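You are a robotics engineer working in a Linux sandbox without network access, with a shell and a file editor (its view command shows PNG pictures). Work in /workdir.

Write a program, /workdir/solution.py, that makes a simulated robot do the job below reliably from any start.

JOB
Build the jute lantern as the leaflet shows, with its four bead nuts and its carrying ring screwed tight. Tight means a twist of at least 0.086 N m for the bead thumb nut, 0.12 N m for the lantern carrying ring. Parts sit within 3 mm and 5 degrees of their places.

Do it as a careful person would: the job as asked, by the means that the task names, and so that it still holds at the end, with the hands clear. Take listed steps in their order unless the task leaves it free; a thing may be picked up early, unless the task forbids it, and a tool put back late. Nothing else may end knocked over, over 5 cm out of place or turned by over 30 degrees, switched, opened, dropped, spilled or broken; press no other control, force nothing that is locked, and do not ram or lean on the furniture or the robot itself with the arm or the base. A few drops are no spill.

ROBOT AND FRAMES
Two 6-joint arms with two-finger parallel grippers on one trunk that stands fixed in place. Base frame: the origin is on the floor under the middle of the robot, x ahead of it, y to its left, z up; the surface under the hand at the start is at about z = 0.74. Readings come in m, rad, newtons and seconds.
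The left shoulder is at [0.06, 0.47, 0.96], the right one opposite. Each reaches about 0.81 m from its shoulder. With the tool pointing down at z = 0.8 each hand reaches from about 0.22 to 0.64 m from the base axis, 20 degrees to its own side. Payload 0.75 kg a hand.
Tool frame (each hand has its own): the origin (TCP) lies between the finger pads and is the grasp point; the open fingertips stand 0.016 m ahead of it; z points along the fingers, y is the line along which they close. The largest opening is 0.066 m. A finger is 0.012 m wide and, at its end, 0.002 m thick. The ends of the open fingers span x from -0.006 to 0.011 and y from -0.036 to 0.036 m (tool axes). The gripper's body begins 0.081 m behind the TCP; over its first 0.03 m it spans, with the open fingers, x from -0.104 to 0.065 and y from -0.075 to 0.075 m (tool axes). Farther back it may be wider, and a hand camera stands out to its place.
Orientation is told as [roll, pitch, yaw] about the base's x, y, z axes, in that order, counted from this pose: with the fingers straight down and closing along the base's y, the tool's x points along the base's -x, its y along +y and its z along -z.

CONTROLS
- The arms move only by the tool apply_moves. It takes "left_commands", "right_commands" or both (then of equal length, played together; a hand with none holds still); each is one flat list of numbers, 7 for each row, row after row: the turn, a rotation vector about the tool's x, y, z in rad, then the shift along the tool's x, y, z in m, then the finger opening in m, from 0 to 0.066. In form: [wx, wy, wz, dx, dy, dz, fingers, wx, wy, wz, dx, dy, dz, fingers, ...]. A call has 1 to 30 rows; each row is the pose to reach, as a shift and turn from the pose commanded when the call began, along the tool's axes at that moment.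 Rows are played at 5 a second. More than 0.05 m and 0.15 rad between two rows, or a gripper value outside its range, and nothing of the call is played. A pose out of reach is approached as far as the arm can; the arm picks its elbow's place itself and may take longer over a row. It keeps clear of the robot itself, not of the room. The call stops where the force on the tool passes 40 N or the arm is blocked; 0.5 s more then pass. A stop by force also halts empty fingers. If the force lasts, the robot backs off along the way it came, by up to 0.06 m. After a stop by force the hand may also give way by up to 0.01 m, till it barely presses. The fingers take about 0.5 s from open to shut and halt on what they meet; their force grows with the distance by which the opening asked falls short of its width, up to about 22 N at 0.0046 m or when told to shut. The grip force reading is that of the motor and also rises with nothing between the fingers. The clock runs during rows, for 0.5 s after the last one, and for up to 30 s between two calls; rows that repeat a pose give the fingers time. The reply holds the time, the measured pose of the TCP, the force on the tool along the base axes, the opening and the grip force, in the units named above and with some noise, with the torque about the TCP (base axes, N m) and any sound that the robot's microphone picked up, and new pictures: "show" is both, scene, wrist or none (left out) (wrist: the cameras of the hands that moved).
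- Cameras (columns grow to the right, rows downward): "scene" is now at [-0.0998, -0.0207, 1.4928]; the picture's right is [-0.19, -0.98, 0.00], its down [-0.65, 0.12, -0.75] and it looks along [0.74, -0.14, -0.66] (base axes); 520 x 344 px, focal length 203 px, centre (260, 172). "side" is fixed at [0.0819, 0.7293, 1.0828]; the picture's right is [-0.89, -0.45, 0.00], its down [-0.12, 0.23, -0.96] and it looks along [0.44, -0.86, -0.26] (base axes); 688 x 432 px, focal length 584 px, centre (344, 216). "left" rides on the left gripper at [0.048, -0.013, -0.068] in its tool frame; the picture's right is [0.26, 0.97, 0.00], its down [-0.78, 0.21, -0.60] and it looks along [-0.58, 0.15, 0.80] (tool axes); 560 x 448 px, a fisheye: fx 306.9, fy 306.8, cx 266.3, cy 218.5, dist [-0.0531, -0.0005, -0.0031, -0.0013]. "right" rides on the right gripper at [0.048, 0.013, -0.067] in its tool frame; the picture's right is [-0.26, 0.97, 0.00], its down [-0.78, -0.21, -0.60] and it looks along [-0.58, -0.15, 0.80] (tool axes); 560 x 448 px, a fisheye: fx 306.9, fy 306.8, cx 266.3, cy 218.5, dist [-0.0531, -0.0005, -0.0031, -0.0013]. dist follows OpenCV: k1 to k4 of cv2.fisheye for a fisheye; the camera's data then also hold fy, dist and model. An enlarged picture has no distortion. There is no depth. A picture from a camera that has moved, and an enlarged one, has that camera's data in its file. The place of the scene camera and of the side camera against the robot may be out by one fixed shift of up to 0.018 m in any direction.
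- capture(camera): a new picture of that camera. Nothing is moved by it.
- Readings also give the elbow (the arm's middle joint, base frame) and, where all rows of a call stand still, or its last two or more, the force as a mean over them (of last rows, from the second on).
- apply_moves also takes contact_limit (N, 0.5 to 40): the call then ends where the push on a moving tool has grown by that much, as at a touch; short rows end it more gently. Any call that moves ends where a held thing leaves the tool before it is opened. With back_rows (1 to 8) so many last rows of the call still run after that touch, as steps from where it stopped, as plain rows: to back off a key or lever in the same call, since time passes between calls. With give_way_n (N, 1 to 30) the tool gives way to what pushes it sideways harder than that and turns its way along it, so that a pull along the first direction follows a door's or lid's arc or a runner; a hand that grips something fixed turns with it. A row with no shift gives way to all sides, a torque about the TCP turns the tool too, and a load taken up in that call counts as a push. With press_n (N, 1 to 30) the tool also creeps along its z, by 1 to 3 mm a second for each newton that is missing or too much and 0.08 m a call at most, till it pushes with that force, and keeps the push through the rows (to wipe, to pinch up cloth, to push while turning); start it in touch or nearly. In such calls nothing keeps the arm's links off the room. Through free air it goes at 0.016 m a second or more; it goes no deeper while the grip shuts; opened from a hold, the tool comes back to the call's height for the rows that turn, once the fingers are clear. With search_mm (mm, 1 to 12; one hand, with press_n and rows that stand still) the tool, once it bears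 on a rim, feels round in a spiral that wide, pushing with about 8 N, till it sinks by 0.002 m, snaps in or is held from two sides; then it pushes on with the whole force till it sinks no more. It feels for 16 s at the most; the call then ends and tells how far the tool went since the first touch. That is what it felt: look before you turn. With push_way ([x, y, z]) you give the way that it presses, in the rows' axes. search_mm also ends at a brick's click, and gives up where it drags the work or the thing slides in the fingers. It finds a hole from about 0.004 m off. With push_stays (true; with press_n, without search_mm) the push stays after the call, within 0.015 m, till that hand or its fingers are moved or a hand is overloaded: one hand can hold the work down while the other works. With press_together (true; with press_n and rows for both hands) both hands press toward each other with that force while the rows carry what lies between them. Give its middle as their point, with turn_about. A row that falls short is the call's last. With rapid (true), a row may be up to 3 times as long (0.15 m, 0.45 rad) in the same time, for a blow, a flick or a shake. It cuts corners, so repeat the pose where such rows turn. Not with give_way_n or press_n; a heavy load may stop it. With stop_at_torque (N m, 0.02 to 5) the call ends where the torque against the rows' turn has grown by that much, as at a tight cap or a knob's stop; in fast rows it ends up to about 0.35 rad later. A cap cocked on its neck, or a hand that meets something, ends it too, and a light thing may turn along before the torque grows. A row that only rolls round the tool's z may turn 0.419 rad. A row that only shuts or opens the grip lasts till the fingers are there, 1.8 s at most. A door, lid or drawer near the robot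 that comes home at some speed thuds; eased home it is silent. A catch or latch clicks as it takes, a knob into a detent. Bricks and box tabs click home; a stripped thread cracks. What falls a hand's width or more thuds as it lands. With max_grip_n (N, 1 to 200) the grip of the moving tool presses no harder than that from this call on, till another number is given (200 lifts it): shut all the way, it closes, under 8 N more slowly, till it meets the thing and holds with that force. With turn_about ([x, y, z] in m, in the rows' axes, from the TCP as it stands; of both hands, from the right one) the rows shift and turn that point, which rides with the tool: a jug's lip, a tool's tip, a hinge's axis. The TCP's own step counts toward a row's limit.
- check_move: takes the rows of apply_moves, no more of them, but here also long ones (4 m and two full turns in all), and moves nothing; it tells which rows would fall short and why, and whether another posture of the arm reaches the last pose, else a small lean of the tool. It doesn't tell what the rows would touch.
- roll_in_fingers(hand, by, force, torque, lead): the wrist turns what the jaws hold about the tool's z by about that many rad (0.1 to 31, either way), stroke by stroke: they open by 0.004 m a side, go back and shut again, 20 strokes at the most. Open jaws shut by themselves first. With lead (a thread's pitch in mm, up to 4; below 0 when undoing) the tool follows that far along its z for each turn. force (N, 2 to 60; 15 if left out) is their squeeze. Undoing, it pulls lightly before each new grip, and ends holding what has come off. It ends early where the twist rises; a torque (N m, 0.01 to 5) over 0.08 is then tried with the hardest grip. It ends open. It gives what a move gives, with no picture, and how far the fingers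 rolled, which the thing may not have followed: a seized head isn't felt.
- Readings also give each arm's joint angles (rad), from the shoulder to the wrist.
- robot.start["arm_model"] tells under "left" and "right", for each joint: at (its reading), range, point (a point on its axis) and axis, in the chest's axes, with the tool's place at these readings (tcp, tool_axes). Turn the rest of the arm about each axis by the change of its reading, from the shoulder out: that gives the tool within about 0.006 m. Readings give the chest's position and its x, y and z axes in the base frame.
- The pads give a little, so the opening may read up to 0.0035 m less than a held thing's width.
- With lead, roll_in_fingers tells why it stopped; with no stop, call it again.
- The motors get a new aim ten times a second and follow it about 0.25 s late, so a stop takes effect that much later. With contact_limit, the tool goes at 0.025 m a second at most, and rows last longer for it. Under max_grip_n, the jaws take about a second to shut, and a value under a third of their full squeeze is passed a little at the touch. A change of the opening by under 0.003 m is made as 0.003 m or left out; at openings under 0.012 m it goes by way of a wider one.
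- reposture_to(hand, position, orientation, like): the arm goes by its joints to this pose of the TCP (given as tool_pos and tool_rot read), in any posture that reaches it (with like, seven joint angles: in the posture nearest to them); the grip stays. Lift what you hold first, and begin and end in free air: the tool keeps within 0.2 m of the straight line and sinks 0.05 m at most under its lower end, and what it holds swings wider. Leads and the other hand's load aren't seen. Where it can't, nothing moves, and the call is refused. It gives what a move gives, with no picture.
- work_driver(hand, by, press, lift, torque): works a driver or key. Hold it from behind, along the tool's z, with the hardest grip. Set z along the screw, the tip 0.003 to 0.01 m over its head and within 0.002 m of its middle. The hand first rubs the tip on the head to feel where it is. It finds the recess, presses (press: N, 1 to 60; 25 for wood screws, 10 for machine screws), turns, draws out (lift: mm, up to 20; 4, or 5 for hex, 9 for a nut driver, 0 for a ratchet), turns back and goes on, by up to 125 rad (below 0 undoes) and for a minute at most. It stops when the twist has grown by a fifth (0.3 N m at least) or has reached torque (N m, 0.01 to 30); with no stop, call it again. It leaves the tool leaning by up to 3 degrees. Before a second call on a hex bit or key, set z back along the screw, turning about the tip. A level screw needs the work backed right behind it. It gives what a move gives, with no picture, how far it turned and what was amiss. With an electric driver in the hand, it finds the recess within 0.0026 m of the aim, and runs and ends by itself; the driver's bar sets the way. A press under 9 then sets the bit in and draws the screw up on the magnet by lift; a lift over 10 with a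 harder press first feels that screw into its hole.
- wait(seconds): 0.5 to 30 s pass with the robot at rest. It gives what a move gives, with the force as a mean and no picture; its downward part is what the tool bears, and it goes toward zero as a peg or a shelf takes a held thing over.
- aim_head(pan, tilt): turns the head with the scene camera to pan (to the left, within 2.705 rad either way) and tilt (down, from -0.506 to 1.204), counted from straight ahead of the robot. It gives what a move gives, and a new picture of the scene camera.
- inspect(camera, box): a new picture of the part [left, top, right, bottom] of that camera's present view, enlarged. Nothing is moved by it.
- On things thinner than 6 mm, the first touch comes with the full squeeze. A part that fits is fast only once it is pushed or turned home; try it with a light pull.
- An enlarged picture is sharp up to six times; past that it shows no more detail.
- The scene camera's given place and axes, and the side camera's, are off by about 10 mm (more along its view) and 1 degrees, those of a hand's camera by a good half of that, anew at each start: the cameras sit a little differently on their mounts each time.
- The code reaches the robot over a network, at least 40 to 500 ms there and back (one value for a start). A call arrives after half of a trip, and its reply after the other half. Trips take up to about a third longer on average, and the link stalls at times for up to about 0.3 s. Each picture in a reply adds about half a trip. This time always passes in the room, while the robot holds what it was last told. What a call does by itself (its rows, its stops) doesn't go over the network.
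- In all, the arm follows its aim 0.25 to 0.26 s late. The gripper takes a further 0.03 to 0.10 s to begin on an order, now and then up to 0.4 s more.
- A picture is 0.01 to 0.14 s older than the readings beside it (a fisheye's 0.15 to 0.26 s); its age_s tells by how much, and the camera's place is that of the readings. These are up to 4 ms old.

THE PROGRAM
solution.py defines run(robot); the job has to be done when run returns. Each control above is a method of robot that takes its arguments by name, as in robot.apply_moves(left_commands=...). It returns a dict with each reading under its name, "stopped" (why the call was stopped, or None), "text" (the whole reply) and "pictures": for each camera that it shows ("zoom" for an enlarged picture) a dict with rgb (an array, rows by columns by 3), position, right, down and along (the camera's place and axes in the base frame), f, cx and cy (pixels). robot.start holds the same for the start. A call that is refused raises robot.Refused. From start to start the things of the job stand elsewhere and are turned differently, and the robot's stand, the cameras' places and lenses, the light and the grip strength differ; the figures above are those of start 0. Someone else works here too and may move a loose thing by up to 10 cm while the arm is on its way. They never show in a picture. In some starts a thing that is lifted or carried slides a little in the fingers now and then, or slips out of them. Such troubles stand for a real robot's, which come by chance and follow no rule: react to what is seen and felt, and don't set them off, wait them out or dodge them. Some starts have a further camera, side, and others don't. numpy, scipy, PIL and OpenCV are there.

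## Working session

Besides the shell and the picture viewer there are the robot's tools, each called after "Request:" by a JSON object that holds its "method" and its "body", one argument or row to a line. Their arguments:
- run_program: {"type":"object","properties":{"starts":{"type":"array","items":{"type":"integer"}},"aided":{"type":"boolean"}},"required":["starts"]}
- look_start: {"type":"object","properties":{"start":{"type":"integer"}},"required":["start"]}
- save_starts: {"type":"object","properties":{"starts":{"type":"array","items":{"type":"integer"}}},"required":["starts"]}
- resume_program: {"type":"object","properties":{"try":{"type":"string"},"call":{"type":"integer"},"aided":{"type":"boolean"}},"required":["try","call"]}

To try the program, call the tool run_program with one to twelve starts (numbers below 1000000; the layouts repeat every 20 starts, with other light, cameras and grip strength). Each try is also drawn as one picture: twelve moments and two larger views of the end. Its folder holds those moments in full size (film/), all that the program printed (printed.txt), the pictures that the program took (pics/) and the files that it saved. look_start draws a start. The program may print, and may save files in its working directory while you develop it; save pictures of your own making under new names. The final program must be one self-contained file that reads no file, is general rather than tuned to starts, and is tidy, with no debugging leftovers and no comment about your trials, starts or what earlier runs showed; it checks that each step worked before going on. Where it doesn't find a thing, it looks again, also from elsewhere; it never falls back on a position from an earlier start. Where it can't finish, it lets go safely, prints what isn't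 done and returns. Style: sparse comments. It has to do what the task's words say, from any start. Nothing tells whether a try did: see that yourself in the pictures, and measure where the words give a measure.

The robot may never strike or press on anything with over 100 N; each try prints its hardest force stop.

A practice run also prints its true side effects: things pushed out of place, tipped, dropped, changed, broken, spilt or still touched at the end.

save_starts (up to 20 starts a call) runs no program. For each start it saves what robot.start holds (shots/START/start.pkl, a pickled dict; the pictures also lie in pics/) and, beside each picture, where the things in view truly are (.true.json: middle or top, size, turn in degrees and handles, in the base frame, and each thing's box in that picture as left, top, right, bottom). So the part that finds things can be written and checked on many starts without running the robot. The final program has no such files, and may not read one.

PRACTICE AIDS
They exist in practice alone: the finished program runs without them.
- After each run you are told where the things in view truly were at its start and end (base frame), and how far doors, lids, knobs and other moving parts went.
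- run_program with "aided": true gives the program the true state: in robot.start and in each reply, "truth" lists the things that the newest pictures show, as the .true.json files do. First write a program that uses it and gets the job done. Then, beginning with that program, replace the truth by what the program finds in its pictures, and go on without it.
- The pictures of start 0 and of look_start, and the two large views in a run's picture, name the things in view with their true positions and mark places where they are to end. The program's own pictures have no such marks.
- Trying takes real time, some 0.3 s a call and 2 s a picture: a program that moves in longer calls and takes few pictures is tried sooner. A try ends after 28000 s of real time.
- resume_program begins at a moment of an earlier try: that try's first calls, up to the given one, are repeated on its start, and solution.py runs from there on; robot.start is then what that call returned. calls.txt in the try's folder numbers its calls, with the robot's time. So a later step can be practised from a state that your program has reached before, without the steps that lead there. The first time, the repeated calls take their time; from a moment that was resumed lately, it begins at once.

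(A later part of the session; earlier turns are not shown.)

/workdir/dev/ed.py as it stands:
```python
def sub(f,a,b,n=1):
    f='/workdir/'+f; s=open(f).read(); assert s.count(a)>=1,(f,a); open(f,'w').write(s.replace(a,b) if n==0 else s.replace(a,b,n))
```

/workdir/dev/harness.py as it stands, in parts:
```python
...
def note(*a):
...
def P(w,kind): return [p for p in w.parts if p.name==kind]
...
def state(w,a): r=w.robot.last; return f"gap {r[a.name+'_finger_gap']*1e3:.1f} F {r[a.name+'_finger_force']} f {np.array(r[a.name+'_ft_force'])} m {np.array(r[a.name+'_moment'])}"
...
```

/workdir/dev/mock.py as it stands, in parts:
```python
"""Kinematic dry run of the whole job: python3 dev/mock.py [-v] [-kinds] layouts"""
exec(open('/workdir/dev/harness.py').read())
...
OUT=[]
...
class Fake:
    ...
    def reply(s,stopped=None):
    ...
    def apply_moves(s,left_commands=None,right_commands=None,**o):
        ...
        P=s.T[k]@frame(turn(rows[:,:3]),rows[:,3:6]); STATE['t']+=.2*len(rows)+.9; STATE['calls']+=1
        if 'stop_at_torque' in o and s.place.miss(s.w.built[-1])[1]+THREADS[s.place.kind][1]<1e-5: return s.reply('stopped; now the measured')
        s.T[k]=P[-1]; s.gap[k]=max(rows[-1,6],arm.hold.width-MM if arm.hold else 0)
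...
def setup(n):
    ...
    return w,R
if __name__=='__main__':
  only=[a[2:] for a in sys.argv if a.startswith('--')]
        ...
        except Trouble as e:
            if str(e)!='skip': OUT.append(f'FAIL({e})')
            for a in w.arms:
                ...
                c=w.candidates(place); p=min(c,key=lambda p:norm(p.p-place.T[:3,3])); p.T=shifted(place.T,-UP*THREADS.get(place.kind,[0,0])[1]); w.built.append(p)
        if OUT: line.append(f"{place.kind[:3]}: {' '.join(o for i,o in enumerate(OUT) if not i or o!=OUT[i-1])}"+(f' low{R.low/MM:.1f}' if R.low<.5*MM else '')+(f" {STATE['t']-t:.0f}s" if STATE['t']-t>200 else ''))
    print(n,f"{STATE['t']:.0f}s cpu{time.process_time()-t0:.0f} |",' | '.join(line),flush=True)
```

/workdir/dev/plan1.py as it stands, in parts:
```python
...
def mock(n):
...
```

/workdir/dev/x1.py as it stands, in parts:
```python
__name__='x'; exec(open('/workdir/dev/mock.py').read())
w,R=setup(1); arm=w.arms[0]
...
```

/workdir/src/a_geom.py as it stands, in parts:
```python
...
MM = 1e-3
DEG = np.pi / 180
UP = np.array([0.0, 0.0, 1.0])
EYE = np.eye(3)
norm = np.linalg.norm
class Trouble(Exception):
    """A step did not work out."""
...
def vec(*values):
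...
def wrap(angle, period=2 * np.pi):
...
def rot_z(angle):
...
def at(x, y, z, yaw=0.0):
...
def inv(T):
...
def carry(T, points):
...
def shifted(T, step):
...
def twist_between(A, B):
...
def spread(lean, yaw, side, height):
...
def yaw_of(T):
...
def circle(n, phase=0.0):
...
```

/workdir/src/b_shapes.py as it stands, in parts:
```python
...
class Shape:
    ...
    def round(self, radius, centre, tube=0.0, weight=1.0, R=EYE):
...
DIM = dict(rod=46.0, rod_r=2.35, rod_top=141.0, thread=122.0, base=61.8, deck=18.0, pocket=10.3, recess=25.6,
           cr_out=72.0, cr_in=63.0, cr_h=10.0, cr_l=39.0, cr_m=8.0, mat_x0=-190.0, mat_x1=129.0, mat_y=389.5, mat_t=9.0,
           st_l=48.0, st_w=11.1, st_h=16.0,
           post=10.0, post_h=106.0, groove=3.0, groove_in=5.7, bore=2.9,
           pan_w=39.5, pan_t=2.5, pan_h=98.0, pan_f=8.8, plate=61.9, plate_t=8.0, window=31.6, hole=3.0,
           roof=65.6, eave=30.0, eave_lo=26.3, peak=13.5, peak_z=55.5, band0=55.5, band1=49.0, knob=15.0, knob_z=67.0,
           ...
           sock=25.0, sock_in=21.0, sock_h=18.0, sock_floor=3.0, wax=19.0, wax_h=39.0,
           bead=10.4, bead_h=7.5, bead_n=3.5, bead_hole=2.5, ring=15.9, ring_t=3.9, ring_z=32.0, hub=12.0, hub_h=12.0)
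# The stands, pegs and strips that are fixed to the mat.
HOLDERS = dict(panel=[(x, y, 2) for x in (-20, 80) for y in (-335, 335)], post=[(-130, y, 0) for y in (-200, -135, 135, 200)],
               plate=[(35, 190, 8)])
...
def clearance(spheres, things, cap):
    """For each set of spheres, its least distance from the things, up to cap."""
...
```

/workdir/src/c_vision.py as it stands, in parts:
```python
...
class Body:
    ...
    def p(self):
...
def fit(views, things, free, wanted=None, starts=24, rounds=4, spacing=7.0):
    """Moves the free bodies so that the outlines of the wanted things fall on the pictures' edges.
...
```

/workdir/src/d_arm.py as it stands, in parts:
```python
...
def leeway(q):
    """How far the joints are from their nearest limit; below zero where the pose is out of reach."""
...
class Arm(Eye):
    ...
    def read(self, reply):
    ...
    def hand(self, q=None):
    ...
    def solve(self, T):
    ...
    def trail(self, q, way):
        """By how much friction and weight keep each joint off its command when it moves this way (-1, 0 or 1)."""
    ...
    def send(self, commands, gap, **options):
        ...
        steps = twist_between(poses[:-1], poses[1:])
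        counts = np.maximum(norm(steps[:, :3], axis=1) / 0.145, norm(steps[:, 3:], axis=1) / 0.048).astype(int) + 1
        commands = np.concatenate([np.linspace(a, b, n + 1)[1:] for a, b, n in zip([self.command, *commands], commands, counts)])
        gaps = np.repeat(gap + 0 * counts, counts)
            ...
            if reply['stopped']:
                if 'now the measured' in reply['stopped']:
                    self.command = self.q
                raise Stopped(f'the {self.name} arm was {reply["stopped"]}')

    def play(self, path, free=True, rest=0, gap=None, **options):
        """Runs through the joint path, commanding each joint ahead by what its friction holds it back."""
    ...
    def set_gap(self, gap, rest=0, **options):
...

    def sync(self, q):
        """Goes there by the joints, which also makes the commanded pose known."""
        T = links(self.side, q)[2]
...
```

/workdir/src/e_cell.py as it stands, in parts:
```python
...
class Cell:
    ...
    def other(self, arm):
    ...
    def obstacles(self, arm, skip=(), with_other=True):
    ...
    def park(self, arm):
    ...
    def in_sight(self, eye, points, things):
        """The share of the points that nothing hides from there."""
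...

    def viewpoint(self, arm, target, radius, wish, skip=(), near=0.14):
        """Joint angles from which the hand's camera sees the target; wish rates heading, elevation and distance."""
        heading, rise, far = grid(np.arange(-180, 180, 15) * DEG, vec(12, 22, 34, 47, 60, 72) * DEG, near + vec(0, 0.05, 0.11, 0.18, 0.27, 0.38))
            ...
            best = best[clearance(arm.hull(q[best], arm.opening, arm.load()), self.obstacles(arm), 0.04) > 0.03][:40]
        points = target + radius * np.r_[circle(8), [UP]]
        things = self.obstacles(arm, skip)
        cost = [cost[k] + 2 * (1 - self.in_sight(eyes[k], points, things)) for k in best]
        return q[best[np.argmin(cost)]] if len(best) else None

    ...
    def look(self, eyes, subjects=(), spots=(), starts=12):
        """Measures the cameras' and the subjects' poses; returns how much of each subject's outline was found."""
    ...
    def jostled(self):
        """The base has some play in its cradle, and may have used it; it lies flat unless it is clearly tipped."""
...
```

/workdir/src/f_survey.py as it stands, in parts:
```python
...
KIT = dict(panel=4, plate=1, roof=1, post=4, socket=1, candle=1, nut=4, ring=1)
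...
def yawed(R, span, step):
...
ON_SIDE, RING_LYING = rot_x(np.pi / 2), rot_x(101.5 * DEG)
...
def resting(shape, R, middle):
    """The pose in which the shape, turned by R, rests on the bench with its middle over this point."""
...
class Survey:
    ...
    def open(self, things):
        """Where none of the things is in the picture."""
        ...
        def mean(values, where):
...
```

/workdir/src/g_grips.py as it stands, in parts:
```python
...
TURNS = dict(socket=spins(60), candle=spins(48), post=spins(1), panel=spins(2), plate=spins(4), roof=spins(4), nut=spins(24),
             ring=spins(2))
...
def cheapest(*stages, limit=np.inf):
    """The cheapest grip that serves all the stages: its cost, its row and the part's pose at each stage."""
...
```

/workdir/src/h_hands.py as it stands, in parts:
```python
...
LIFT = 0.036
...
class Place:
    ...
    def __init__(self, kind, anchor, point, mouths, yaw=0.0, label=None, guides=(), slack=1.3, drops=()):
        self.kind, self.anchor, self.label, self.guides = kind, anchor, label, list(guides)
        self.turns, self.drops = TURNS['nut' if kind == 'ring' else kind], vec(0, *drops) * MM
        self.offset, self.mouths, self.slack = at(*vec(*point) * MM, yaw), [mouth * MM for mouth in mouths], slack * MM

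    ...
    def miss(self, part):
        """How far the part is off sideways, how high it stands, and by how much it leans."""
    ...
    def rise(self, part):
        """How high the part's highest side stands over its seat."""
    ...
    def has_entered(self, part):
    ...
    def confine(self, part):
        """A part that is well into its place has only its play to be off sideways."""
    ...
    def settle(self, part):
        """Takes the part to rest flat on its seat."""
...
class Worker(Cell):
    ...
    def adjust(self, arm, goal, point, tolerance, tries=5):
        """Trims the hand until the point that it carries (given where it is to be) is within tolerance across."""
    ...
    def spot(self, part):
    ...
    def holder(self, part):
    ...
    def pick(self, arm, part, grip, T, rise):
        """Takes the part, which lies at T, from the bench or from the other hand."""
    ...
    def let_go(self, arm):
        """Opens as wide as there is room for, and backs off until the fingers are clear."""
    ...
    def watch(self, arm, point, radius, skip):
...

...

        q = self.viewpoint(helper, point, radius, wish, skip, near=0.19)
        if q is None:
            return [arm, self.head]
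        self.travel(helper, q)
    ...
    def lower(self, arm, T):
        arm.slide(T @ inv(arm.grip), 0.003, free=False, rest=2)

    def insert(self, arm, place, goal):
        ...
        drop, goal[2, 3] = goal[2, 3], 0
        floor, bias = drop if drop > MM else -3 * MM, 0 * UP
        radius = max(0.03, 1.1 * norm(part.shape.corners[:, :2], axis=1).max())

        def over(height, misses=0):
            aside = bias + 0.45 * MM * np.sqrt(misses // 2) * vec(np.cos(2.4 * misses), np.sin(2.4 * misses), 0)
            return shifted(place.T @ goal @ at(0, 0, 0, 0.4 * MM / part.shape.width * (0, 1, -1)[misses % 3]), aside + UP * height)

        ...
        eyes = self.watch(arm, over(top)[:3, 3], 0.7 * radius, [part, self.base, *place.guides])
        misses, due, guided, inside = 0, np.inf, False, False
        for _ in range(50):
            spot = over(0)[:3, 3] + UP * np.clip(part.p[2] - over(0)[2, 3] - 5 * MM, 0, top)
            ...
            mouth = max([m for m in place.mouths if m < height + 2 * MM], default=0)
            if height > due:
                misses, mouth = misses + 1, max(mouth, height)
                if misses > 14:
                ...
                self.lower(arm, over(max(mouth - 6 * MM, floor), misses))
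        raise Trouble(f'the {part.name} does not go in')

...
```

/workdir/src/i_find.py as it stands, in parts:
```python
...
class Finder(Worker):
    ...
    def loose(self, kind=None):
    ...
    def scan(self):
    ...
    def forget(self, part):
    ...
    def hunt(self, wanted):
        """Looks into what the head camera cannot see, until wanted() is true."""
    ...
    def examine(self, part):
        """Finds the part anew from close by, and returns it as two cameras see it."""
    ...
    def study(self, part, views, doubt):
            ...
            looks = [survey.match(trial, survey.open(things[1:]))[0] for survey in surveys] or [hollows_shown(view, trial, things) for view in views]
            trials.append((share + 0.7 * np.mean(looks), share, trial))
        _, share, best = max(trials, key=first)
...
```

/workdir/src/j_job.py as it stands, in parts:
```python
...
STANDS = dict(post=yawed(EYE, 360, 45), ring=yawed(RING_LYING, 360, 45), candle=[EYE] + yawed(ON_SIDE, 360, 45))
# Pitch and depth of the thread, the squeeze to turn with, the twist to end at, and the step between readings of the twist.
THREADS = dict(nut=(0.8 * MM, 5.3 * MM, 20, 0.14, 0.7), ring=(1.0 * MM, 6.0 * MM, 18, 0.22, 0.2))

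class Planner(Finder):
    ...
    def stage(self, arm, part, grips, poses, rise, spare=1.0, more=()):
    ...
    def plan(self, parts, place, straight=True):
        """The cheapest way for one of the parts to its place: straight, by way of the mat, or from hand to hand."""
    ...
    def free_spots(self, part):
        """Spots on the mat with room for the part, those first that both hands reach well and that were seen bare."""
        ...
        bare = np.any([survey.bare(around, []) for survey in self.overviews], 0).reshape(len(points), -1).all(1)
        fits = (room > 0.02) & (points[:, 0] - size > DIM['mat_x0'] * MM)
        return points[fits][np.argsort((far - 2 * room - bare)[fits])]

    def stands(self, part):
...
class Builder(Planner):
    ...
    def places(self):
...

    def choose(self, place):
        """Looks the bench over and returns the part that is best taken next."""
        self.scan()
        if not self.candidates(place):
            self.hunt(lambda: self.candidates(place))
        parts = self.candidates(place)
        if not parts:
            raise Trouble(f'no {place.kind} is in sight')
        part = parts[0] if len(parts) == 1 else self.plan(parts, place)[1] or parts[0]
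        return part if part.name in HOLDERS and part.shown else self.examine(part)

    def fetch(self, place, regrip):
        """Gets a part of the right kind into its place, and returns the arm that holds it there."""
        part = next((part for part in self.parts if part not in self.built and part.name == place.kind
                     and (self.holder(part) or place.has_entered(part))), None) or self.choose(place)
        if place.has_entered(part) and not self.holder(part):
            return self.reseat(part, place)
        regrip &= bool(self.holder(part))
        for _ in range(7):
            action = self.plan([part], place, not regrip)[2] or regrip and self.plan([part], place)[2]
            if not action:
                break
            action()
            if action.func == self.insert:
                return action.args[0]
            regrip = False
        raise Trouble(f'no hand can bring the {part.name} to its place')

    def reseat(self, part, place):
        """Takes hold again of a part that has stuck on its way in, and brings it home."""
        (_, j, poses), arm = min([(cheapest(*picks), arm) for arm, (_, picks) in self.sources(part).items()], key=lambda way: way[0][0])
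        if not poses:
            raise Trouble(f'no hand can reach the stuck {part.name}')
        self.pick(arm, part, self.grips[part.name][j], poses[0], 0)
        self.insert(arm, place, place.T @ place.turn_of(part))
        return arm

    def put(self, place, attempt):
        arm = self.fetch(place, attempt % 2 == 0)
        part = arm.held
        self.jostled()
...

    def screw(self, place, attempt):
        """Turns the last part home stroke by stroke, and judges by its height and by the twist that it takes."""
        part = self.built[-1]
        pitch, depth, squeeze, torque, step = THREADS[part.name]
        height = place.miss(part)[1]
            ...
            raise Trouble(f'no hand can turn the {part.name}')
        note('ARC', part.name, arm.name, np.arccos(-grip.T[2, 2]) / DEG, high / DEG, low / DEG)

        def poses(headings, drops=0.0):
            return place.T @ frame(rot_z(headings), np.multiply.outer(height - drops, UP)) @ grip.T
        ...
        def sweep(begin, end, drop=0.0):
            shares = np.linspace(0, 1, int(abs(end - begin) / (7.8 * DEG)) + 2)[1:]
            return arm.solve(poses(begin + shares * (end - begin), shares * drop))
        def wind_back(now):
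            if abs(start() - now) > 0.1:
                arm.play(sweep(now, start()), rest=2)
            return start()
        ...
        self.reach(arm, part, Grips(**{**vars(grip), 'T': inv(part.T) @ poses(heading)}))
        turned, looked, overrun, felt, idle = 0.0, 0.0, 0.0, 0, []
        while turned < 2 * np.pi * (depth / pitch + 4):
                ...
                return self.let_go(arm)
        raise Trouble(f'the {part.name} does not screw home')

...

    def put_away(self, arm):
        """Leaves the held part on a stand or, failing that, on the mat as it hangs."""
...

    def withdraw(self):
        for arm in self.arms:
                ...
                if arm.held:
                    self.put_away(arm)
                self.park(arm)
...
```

```bash
cd /workdir && cat > /tmp/e1.py <<'E'
exec(open('/workdir/dev/ed.py').read())
sub('src/b_shapes.py','bead=10.4, bead_h=7.5','bead=10.65, bead_h=7.65')
# arm
sub('src/d_arm.py','''        counts = np.maximum(norm(steps[:, :3], axis=1) / 0.145, norm(steps[:, 3:], axis=1) / 0.048).astype(int) + 1
''','''        longest = 0.145 * (2 if options.get('rapid') else 1)
        counts = np.maximum(norm(steps[:, :3], axis=1) / longest, norm(steps[:, 3:], axis=1) / 0.048).astype(int) + 1
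''')
sub('src/d_arm.py','''                if 'now the measured' in reply['stopped']:
                    self.command = self.q
''','''                self.command = self.q - self.trail(self.q, 0)
                with suppress(self.robot.Refused):
                    self.sync(self.command)
''')
sub('src/d_arm.py','''    def sync(self, q):
        """Goes there by the joints, which also makes the commanded pose known."""''','''    def has_crept(self):
        was = self.hand()
        self.set_gap(self.gap)
        return norm(twist_between(was, self.hand())[3:]) > 0.8 * MM

    def sync(self, q):
        """Goes there by the joints, which also makes the commanded pose known, at the start and after a stop."""''')
# viewpoint
sub('src/e_cell.py','''wish, skip=(), near=0.14):
        """Joint angles from which the hand's camera sees the target; wish rates heading, elevation and distance."""''','''wish, skip=(), near=0.14, also=()):
        """Joint angles from which the hand's camera sees the target, and also these sets of points.

        wish rates heading, elevation and distance.
        """''')
sub('src/e_cell.py','''        points = target + radius * np.r_[circle(8), [UP]]
        things = self.obstacles(arm, skip)
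        cost = [cost[k] + 2 * (1 - self.in_sight(eyes[k], points, things)) for k in best]
''','''        sights, things = [target + radius * np.r_[circle(8), [UP]], *also], self.obstacles(arm, skip)
        cost = [cost[k] - 2 * sum(self.in_sight(eyes[k], points, things) for points in sights) for k in best]
''')
sub('src/h_hands.py','wish, skip, near=0.19)\n        if q is None:\n            return [arm','wish, skip, near=0.19, also=[arm.held.p + 9 * MM * circle(12)])\n        if q is None:\n            return [arm')
# insert
sub('src/h_hands.py','''        self.kind, self.anchor, self.label, self.guides = kind, anchor, label, list(guides)
''','''        self.kind, self.anchor, self.label, self.guides = kind, anchor, label, list(guides)
        self.search, self.turned = 0.45 * MM, 0.0
''')
sub('src/h_hands.py','''            aside = bias + 0.45 * MM * np.sqrt(misses // 2) * vec(np.cos(2.4 * misses), np.sin(2.4 * misses), 0)
''','''            aside = bias + (0.45 * MM if inside else place.search) * np.sqrt(misses // 2) * rot_z(2.4 * misses)[:, 0]
''')
sub('src/h_hands.py','''        misses, due, guided, inside = 0, np.inf, False, False
''','')
sub('src/h_hands.py','''        floor, bias = drop if drop > MM else -3 * MM, 0 * UP
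''','''        floor, bias = drop if drop > MM else -3 * MM, 0 * UP
        misses, due, guided, inside = 0, np.inf, False, False
''')
sub('src/h_hands.py','''            if height > due:
                misses,''','''            if height > due and arm.has_crept():
                continue
            if height > due:
                misses,''')
sub('src/h_hands.py','''        raise Trouble(f'the {part.name} does not go in')''','''        place.search = min(place.search + 0.4 * MM, 1.3 * MM)
        raise Trouble(f'the {part.name} does not go in')''')
sub('src/h_hands.py','0.003, free=False, rest=2)','0.003, free=False, rest=3)')
# study
sub('src/i_find.py','''            trials.append((share + 0.7 * np.mean(looks), share, trial))''','''            afloat = abs(trial.p[2] - resting(shape, trial.T[:3, :3], middle)[2, 3]) * (part.name == 'nut' and not uneven)
            trials.append((share + 0.7 * np.mean(looks) - afloat / (20 * MM), share, trial))''')
# job
f='src/j_job.py'
s=open('/workdir/'+f).read()
a=s.index('    def choose(self, place):'); b=s.index('    def reseat(')
s=s[:a]+'''    def choose(self, place):
        """Looks the bench over and returns the part that is best taken next."""
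        self.scan()
        if not self.candidates(place):
            self.hunt(lambda: self.candidates(place))
        parts = self.candidates(place)
        if not parts:
            for roof in self.loose('roof'):
                self.set_aside(roof)
            raise Trouble(f'no {place.kind} is in sight')
        part = parts[0] if len(parts) == 1 else self.plan(parts, place)[1] or parts[0]
        return part if part.name in HOLDERS and part.shown else self.examine(part)

    def fetch(self, part, place, regrip):
        """Gets the part into its place, and returns the arm that holds it there."""
        for _ in range(7):
            action = self.plan([part], place, not regrip)[2] or regrip and self.plan([part], place)[2] or self.room_for(part)
            if not action:
                break
            action()
            if action.func == self.insert:
                return action.args[0]
            regrip = False
        raise Trouble(f'no hand can bring the {part.name} to its place')

    def room_for(self, part):
        """What to do where no way to its place is open: lay the part down, or move away the one that hems it in."""
        def gap(other):
            return norm(other.p - part.p) - other.shape.width

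        others = [other for other in self.loose() if other is not part and other.name not in ('panel', 'plate') and gap(other) < 0.07]
        mover = part if self.holder(part) else min(others, key=gap, default=None)
        return mover and partial(self.set_aside, mover)

    def set_aside(self, part):
        """Leaves the part on a stand or, failing that, on the mat in a posture that the hand can give it."""
        postures = [part.T[:3, :3]] + yawed(ON_SIDE, 360, 45) * (part.name in ('nut', 'post'))
        spots = [(resting(part.shape, R, point), self.set_down) for R in postures for point in self.free_spots(part)[:24:2]]
        sources = self.sources(part)
        for (T, leave), (arm, (grips, picks)) in itertools.product([*self.stands(part), *spots], sources.items()):
            _, j, poses = cheapest(*picks, self.stage(arm, part, grips, T @ TURNS[part.name], LIFT))
            if poses:
                if picks:
                    self.pick(arm, part, grips[j], poses[0], LIFT)
                return leave(arm, poses[-1])
        raise Trouble(f'the {part.name} cannot be set aside')

'''+s[b:]
a=s.index('    def put(self, place, attempt):'); b=s.index('    def screw(')
s=s[:a]+'''    def sits(self, part, place, eyes):
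        """Measures a part that has been let go in its place, or above it to slide home."""
        (middle, radius), fall = self.spot(part), max(place.miss(part)[1], 0)
        if fall > 2.5 * MM:
            self.look(eyes, spots=[(middle - UP * fall / 2, radius + fall / 2)])
            trials = []
            for part.T in shifted(part.T, np.outer(np.arange(-fall, 2 * MM, 3 * MM), UP)):
                part.cov = spread(1, 1.5, 1, 1.2)
                place.confine(part)
                trials.append((fit(self.views, self.things(), [part], [part])[part][0], part.T))
            note('SLID', [(round(share, 2), round((T[2, 3] - place.T[2, 3]) / MM)) for share, T in trials])
            part.T = max(trials, key=first)[1]
        for wide in (1, 9):
            part.cov = wide * spread(1, 1.5, 1, 2)
            place.confine(part)
            (share, _), = self.look(eyes, [part], [self.spot(part)])
            if share > 0.45:
                break
        aside, height, lean = place.miss(part)
        note('PLACED', part.name, share, aside / MM, height / MM, lean / DEG)
        if share < 0.25:
            self.forget(part)
            raise Trouble(f'the {part.name} has left its place')
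        return aside < 3 * MM and place.rise(part) < place.slack + MM and lean < 5 * DEG

    def put(self, place, attempt):
        part = next((part for part in self.parts if part not in self.built and part.name == place.kind
                     and (self.holder(part) or place.has_entered(part))), None) or self.choose(place)
        stuck = place.has_entered(part) and not self.holder(part)
        for arm in self.arms * stuck:
            self.park(arm)
        if not (stuck and self.sits(part, place, [self.head])):
            arm = self.reseat(part, place) if stuck else self.fetch(part, place, attempt % 2 == 0 and bool(self.holder(part)))
            self.jostled()
            self.let_go(arm)
            if not self.sits(part, place, [arm, self.other(arm), self.head]):
                raise Trouble(f'the {part.name} does not sit in its place')
        if place.kind not in THREADS:
            place.settle(part)
        self.built.append(part)

'''+s[b:]
a=s.index('    def put_away('); b=s.index('    def withdraw(')
s=s[:a]+s[b:]
s=s.replace('self.put_away(arm)','self.set_aside(arm.held)').replace("stuck = place.has_entered(part) and not self.holder(part)","stuck = bool(place.has_entered(part) and not self.holder(part))")
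a=s.index('        turned, looked, overrun, felt, idle ='); b=s.index("        raise Trouble(f'the {part.name} does not screw home')")
s=s[:a]+'''        looked, limit, overrun, felt, idle = place.turned, place.turned + 9, 0.0, 0, [0.03]
        while place.turned < limit:
            headings = np.linspace(high, low, 60)
            headings = headings[leeway(arm.solve(poses(headings))) > -0.02]
            high, low = headings[[0, -1]] if len(headings) > 30 else (high, low)
            begin = heading = wind_back(heading)
            self.adjust(arm, poses(heading), carry(place.T, height * UP), 0.7 * MM, 3)
            arm.set_gap(0, max_grip_n=squeeze + 12 * overrun)
            note('shut', state(self, arm))
            if arm.opening < 2.5 * MM:
                raise Trouble(f'the grip missed the {part.name}')
            tight, width = False, arm.opening
            while heading > low + 1e-3 and not tight:
                end = max(heading - max(TURN * (free_turns - place.turned), step), low)
                try:
                    arm.play(sweep(heading, end, pitch * (heading - end) / TURN + 0.5 * MM), free=False, rapid=rapid, stop_at_torque=1.4 * torque)
                except Stopped:
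                    tight, end = True, heading + wrap(yaw_of(inv(place.T) @ arm.hand() @ inv(grip.T)) - heading + 2) - 2
                height, place.turned = max(height - pitch * (heading - end) / TURN, -depth), place.turned + (heading - end) / TURN
                heading, twist = end, -arm.moment @ arm.hand()[:3, 2] / max(-grip.T[2, 2], 0.7)
                note('   turn', heading / DEG, 'twist', -twist, tight, state(self, arm), 'lag', (arm.command - arm.q) * 1e3)
                near = place.turned > free_turns - 0.01
                tight |= abs(arm.opening - width) > 2 * MM or near and twist - np.median(idle) > torque
                idle += [twist] * (not near)
            overrun += min((begin - heading) / TURN, max(place.turned - 6.1, 0)) * (height + depth < 1.3 * MM)
            part.T = place.T @ at(0, 0, height, yaw_of(inv(place.T) @ part.T) + heading - begin)
            arm.play([arm.q, arm.q], free=False, gap=vec(0, grip.gap()))
            heading = wind_back(heading)
            if near or tight or part.name == 'ring' or place.turned > looked + 0.7:
                part.cov, looked = spread(0.3, 18 if tight else 6, 0.4, 0.8), place.turned
                self.jostled()
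                self.look([arm, self.head], [part], [self.spot(part)], starts=48 if tight else 12)
                height = place.miss(part)[1]
            home = near and height + depth < 1.3 * MM
            felt = felt + 1 if tight and home else max(felt - 1, 0)
            note('STROKE', 'turns', place.turned, 'height', (height + depth) / MM, 'tight', tight, 'felt', felt, 'over', overrun)
            if felt == 3 or home and overrun > 1.4:
                return self.let_go(arm)
'''+s[b:]
open('/workdir/'+f,'w').write(s)
sub(f,'pitch, depth, squeeze, torque, step = THREADS','pitch, depth, free_turns, squeeze, torque, step = THREADS')
sub(f,'''# Pitch and depth of the thread, the squeeze to turn with, the twist to end at, and the step between readings of the twist.
THREADS = dict(nut=(0.8 * MM, 5.3 * MM, 20, 0.14, 0.7), ring=(1.0 * MM, 6.0 * MM, 18, 0.22, 0.2))''','''# Pitch and depth of the thread, the turns before the twist is felt for, the squeeze to turn with,
# the rise in twist that shows the part tight, and the step between readings of the twist.
THREADS = dict(nut=(0.75 * MM, 5.0 * MM, 6.1, 20, 0.12, 0.2), ring=(1.0 * MM, 6.0 * MM, 5.75, 18, 0.16, 0.17))''')
sub(f,'''        def poses(headings, drops=0.0):''','''        rapid = bool(-grip.T[2, 2] > np.cos(15 * DEG))

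        def poses(headings, drops=0.0):''')
sub(f,"high / DEG, low / DEG)\n\n        rapid","high / DEG, low / DEG)\n        rapid")
sub(f,'(7.8 * DEG))','(7.8 * DEG * (1 + rapid)))')
sub(f,'arm.play(sweep(now, start()), rest=2)','arm.play(sweep(now, start()), rest=2, rapid=rapid)')
sub(f,'''        fits = (room > 0.02) & (points[:, 0] - size > DIM['mat_x0'] * MM)
''','''        fixtures = self.bench.shape.corners[self.bench.shape.corners[:, 2] > 0]
        fits = (room > max(0.02, 0.6 * size)) & (points[:, 0] - size > DIM['mat_x0'] * MM) & (norm(points - part.p, axis=1) > 1.2 * size)
        fits &= norm((points[:, None] - fixtures)[..., :2], axis=2).min(1) > 0.8 * size
''')
E
python3 /tmp/e1.py; sed -n 1,30p src/a_geom.py; grep -n "2 \* np.pi" src/*.py | cut -c1-140
```

```text
"""Builds the jute lantern: finds the kit, plans tilted grasps, and seats each part under the cameras."""
import copy
import itertools
from functools import partial

import cv2
import numpy as np
from scipy.sparse.csgraph import dijkstra
from scipy.spatial import ConvexHull
from scipy.spatial.transform import Rotation

MM = 1e-3
DEG = np.pi / 180
UP = np.array([0.0, 0.0, 1.0])
EYE = np.eye(3)
norm = np.linalg.norm


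class Trouble(Exception):
    """A step did not work out."""


class Stopped(Trouble):
    """The robot ended a move early."""


# ---------------------------------------------------------------- geometry

def vec(*values):
    return np.array(values, float)
src/a_geom.py:41:def wrap(angle, period=2 * np.pi):
src/a_geom.py:143:    a = (np.arange(n) + phase) * 2 * np.pi / n
src/b_shapes.py:67:        n = max(int(2 * np.pi * radius / self.step), 16)
src/b_shapes.py:69:        self.samples(ring * radius @ R.T + centre, np.cross(UP, ring) @ R.T, 2 * np.pi * radius / n, tube, weight)
src/g_grips.py:8:    return frame(rot_z(np.arange(count) * 2 * np.pi / count))
```

```bash
cd /workdir && python3 - <<'E'
import re
exec(open('/workdir/dev/ed.py').read())
sub('src/a_geom.py','from functools import partial','from contextlib import suppress\nfrom functools import partial')
sub('src/a_geom.py','DEG = np.pi / 180\n','DEG = np.pi / 180\nLAP = 2 * np.pi\n')
for f in ('a_geom','b_shapes','g_grips'):
    s=open(f'src/{f}.py').read(); s=s.replace('2 * np.pi','LAP').replace('LAP = LAP','LAP = 2 * np.pi'); open(f'src/{f}.py','w').write(s)
s=open('src/j_job.py').read(); s=re.sub(r'\bTURN\b','LAP',s); open('src/j_job.py','w').write(s)
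sub('dev/mock.py',"s.place.miss(s.w.built[-1])[1]+THREADS[s.place.kind][1]<1e-5","s.place.turned>6")
E
cat > dev/mock2.py <<'E'
"""Displaced nuts/ring/candle/socket: python3 dev/mock2.py kind seed count"""
exec(open('/workdir/dev/mock.py').read().split("if __name__")[0])
kind,seed,count=sys.argv[1],int(sys.argv[2]),int(sys.argv[3])
for i in range(seed,seed+count):
    rng=np.random.default_rng(i); n=i%20; w,R=setup(n); t0=time.process_time()
    want=rng.integers(KIT[kind]) if kind!='nut' else 3
    for place in w.places():
        if place.kind==kind and sum(p.name==kind for p in w.built)==want: break
        c=w.candidates(place); p=c[rng.integers(len(c))]; p.T=shifted(place.T,-UP*THREADS.get(place.kind,[0,0])[1]); w.built.append(p)
    p=w.candidates(place)[0]; T=p.T
    for k in range(10000):
        a=rng.random()*LAP; d=rng.uniform(.04,.1)*vec(np.cos(a),np.sin(a),0); m=carry(T,p.shape.middle)+d
        if 'eave' in sys.argv: m=P(w,'roof')[0].p+rng.uniform(-.085,.085,3)*[1,1,0]
        p.T=resting(p.shape,T[:3,:3] if kind!='nut' else EYE,m)
        pts=carry(p.T,p.shape.corners); pts[:,2]=np.maximum(pts[:,2],.003)
        if clearance(np.c_[pts,0*pts[:,0]][None],[t for t in w.landmarks+w.parts+[w.leaflet] if t is not p],.01)[0]>.002 and m[0]>-.225 and (m[0]<.05 or kind!='nut'): break
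    R.place=place; OUT.clear(); R.low=1; where=p.p/MM
    try: w.put(place,1)
    except Trouble as e: OUT.append(f'FAIL({e})')
    print(i,where.round(),' '.join(OUT),f'low{R.low/MM:.1f}'*int(R.low<.5*MM),*[r.p[:2].round(3) for r in w.loose('roof') if 'None' in ' '.join(OUT)],f'cpu{time.process_time()-t0:.0f}',flush=True)
E
export OPENBLAS_NUM_THREADS=1; (timeout 500 python3 dev/mock2.py nut 0 24 eave > /tmp/m1.txt 2>&1 &  timeout 500 python3 dev/mock.py 0 1 2 5 15 > /tmp/m2.txt 2>&1; wait); cat /tmp/m1.txt /tmp/m2.txt
```

```text
0 [ -50. -129.    8.] picR0.8 insR0.1  cpu1
1 [ -38. -191.    8.] picR7.2 insR0.2 low-2.4 cpu1
2 [ -72. -235.    8.] picR0.6 insR0.1  cpu1
3 [  35. -231.    8.] NoneNoneinf picR0.4 insR0.1 low-0.5 [-0.07  0.21] cpu4
4 [ 31. -86.   8.] NoneNoneinf picR1.2 insR0.2 low-0.5 [-0.07  0.18] cpu5
5 [ -33. -211.    8.] NoneNoneinf picR0.4 insR0.1 low-0.5 [-0.07  0.18] cpu4
6 [ -42. -240.    8.] picR0.7 insR0.1  cpu0
7 [ -49. -135.    8.] picR1.2 insR0.1  cpu1
8 [ -16. -201.    8.] NoneNoneinf picR0.5 insR0.1 low-0.5 [-0.07  0.18] cpu4
9 [ -52. -263.    8.] picR0.4 insR0.1  cpu0
10 [ -25. -148.    8.] NoneNoneinf picR0.4 insR0.1 low-0.4 [-0.07  0.21] cpu9
11 [ -74. -250.    8.] picR0.4 insR0.1  cpu1
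12 [  42. -257.    8.] picR4.5 insR0.4 low-1.6 cpu1
13 [  38. -255.    8.] picR6.0 insR1.3 low-2.4 cpu1
14 [ -31. -150.    8.] picR4.0 insR0.4 low-1.3 cpu1
15 [   4. -212.    8.] NoneNoneinf picR0.5 insR0.1 low-0.5 [-0.07  0.18] cpu25
16 [  34. -250.    8.] NoneNoneinf picR0.5 insR0.1 low-0.5 [-0.07  0.18] cpu5
17 [  18. -240.    8.] NoneNoneinf picR0.5 insR0.1 low-0.4 [-0.07  0.18] cpu22
18 [ -47. -243.    8.] picR0.6 insR0.1  cpu0
19 [ -41. -129.    8.] picR7.5 insR0.3 low-2.8 cpu2
20 [ -33. -107.    8.] picR1.8 insR0.3  cpu2
21 [  11. -241.    8.] NoneNoneinf picR0.6 insR0.1 low-0.4 [-0.07  0.18] cpu9
22 [  41. -102.    8.] NoneNoneinf FAIL(the right arm finds no free way) low-0.5 cpu34
23 [ -12. -221.    8.] picR8.4 insR1.4 low-2.9 cpu1
```

```bash
cd /workdir && wc -l src/*.py && cat dev/extra_cap.py
```

```text
   147 src/a_geom.py
   374 src/b_shapes.py
   261 src/c_vision.py
   235 src/d_arm.py
   188 src/e_cell.py
   146 src/f_survey.py
   132 src/g_grips.py
   289 src/h_hands.py
   204 src/i_find.py
   398 src/j_job.py
  2374 total
_play=Arm.play
STEP0=[0]
def play(self,*a,**k):
    if STATE['t']>3750 or STATE['t']-STEP0[0]>1100: raise RuntimeError('time')
    return _play(self,*a,**k)
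Arm.play=play
_fit2=Builder.fit_in
def fit2(self,place):
    STEP0[0]=STATE['t']; _fit2(self,place)
Builder.fit_in=fit2
```

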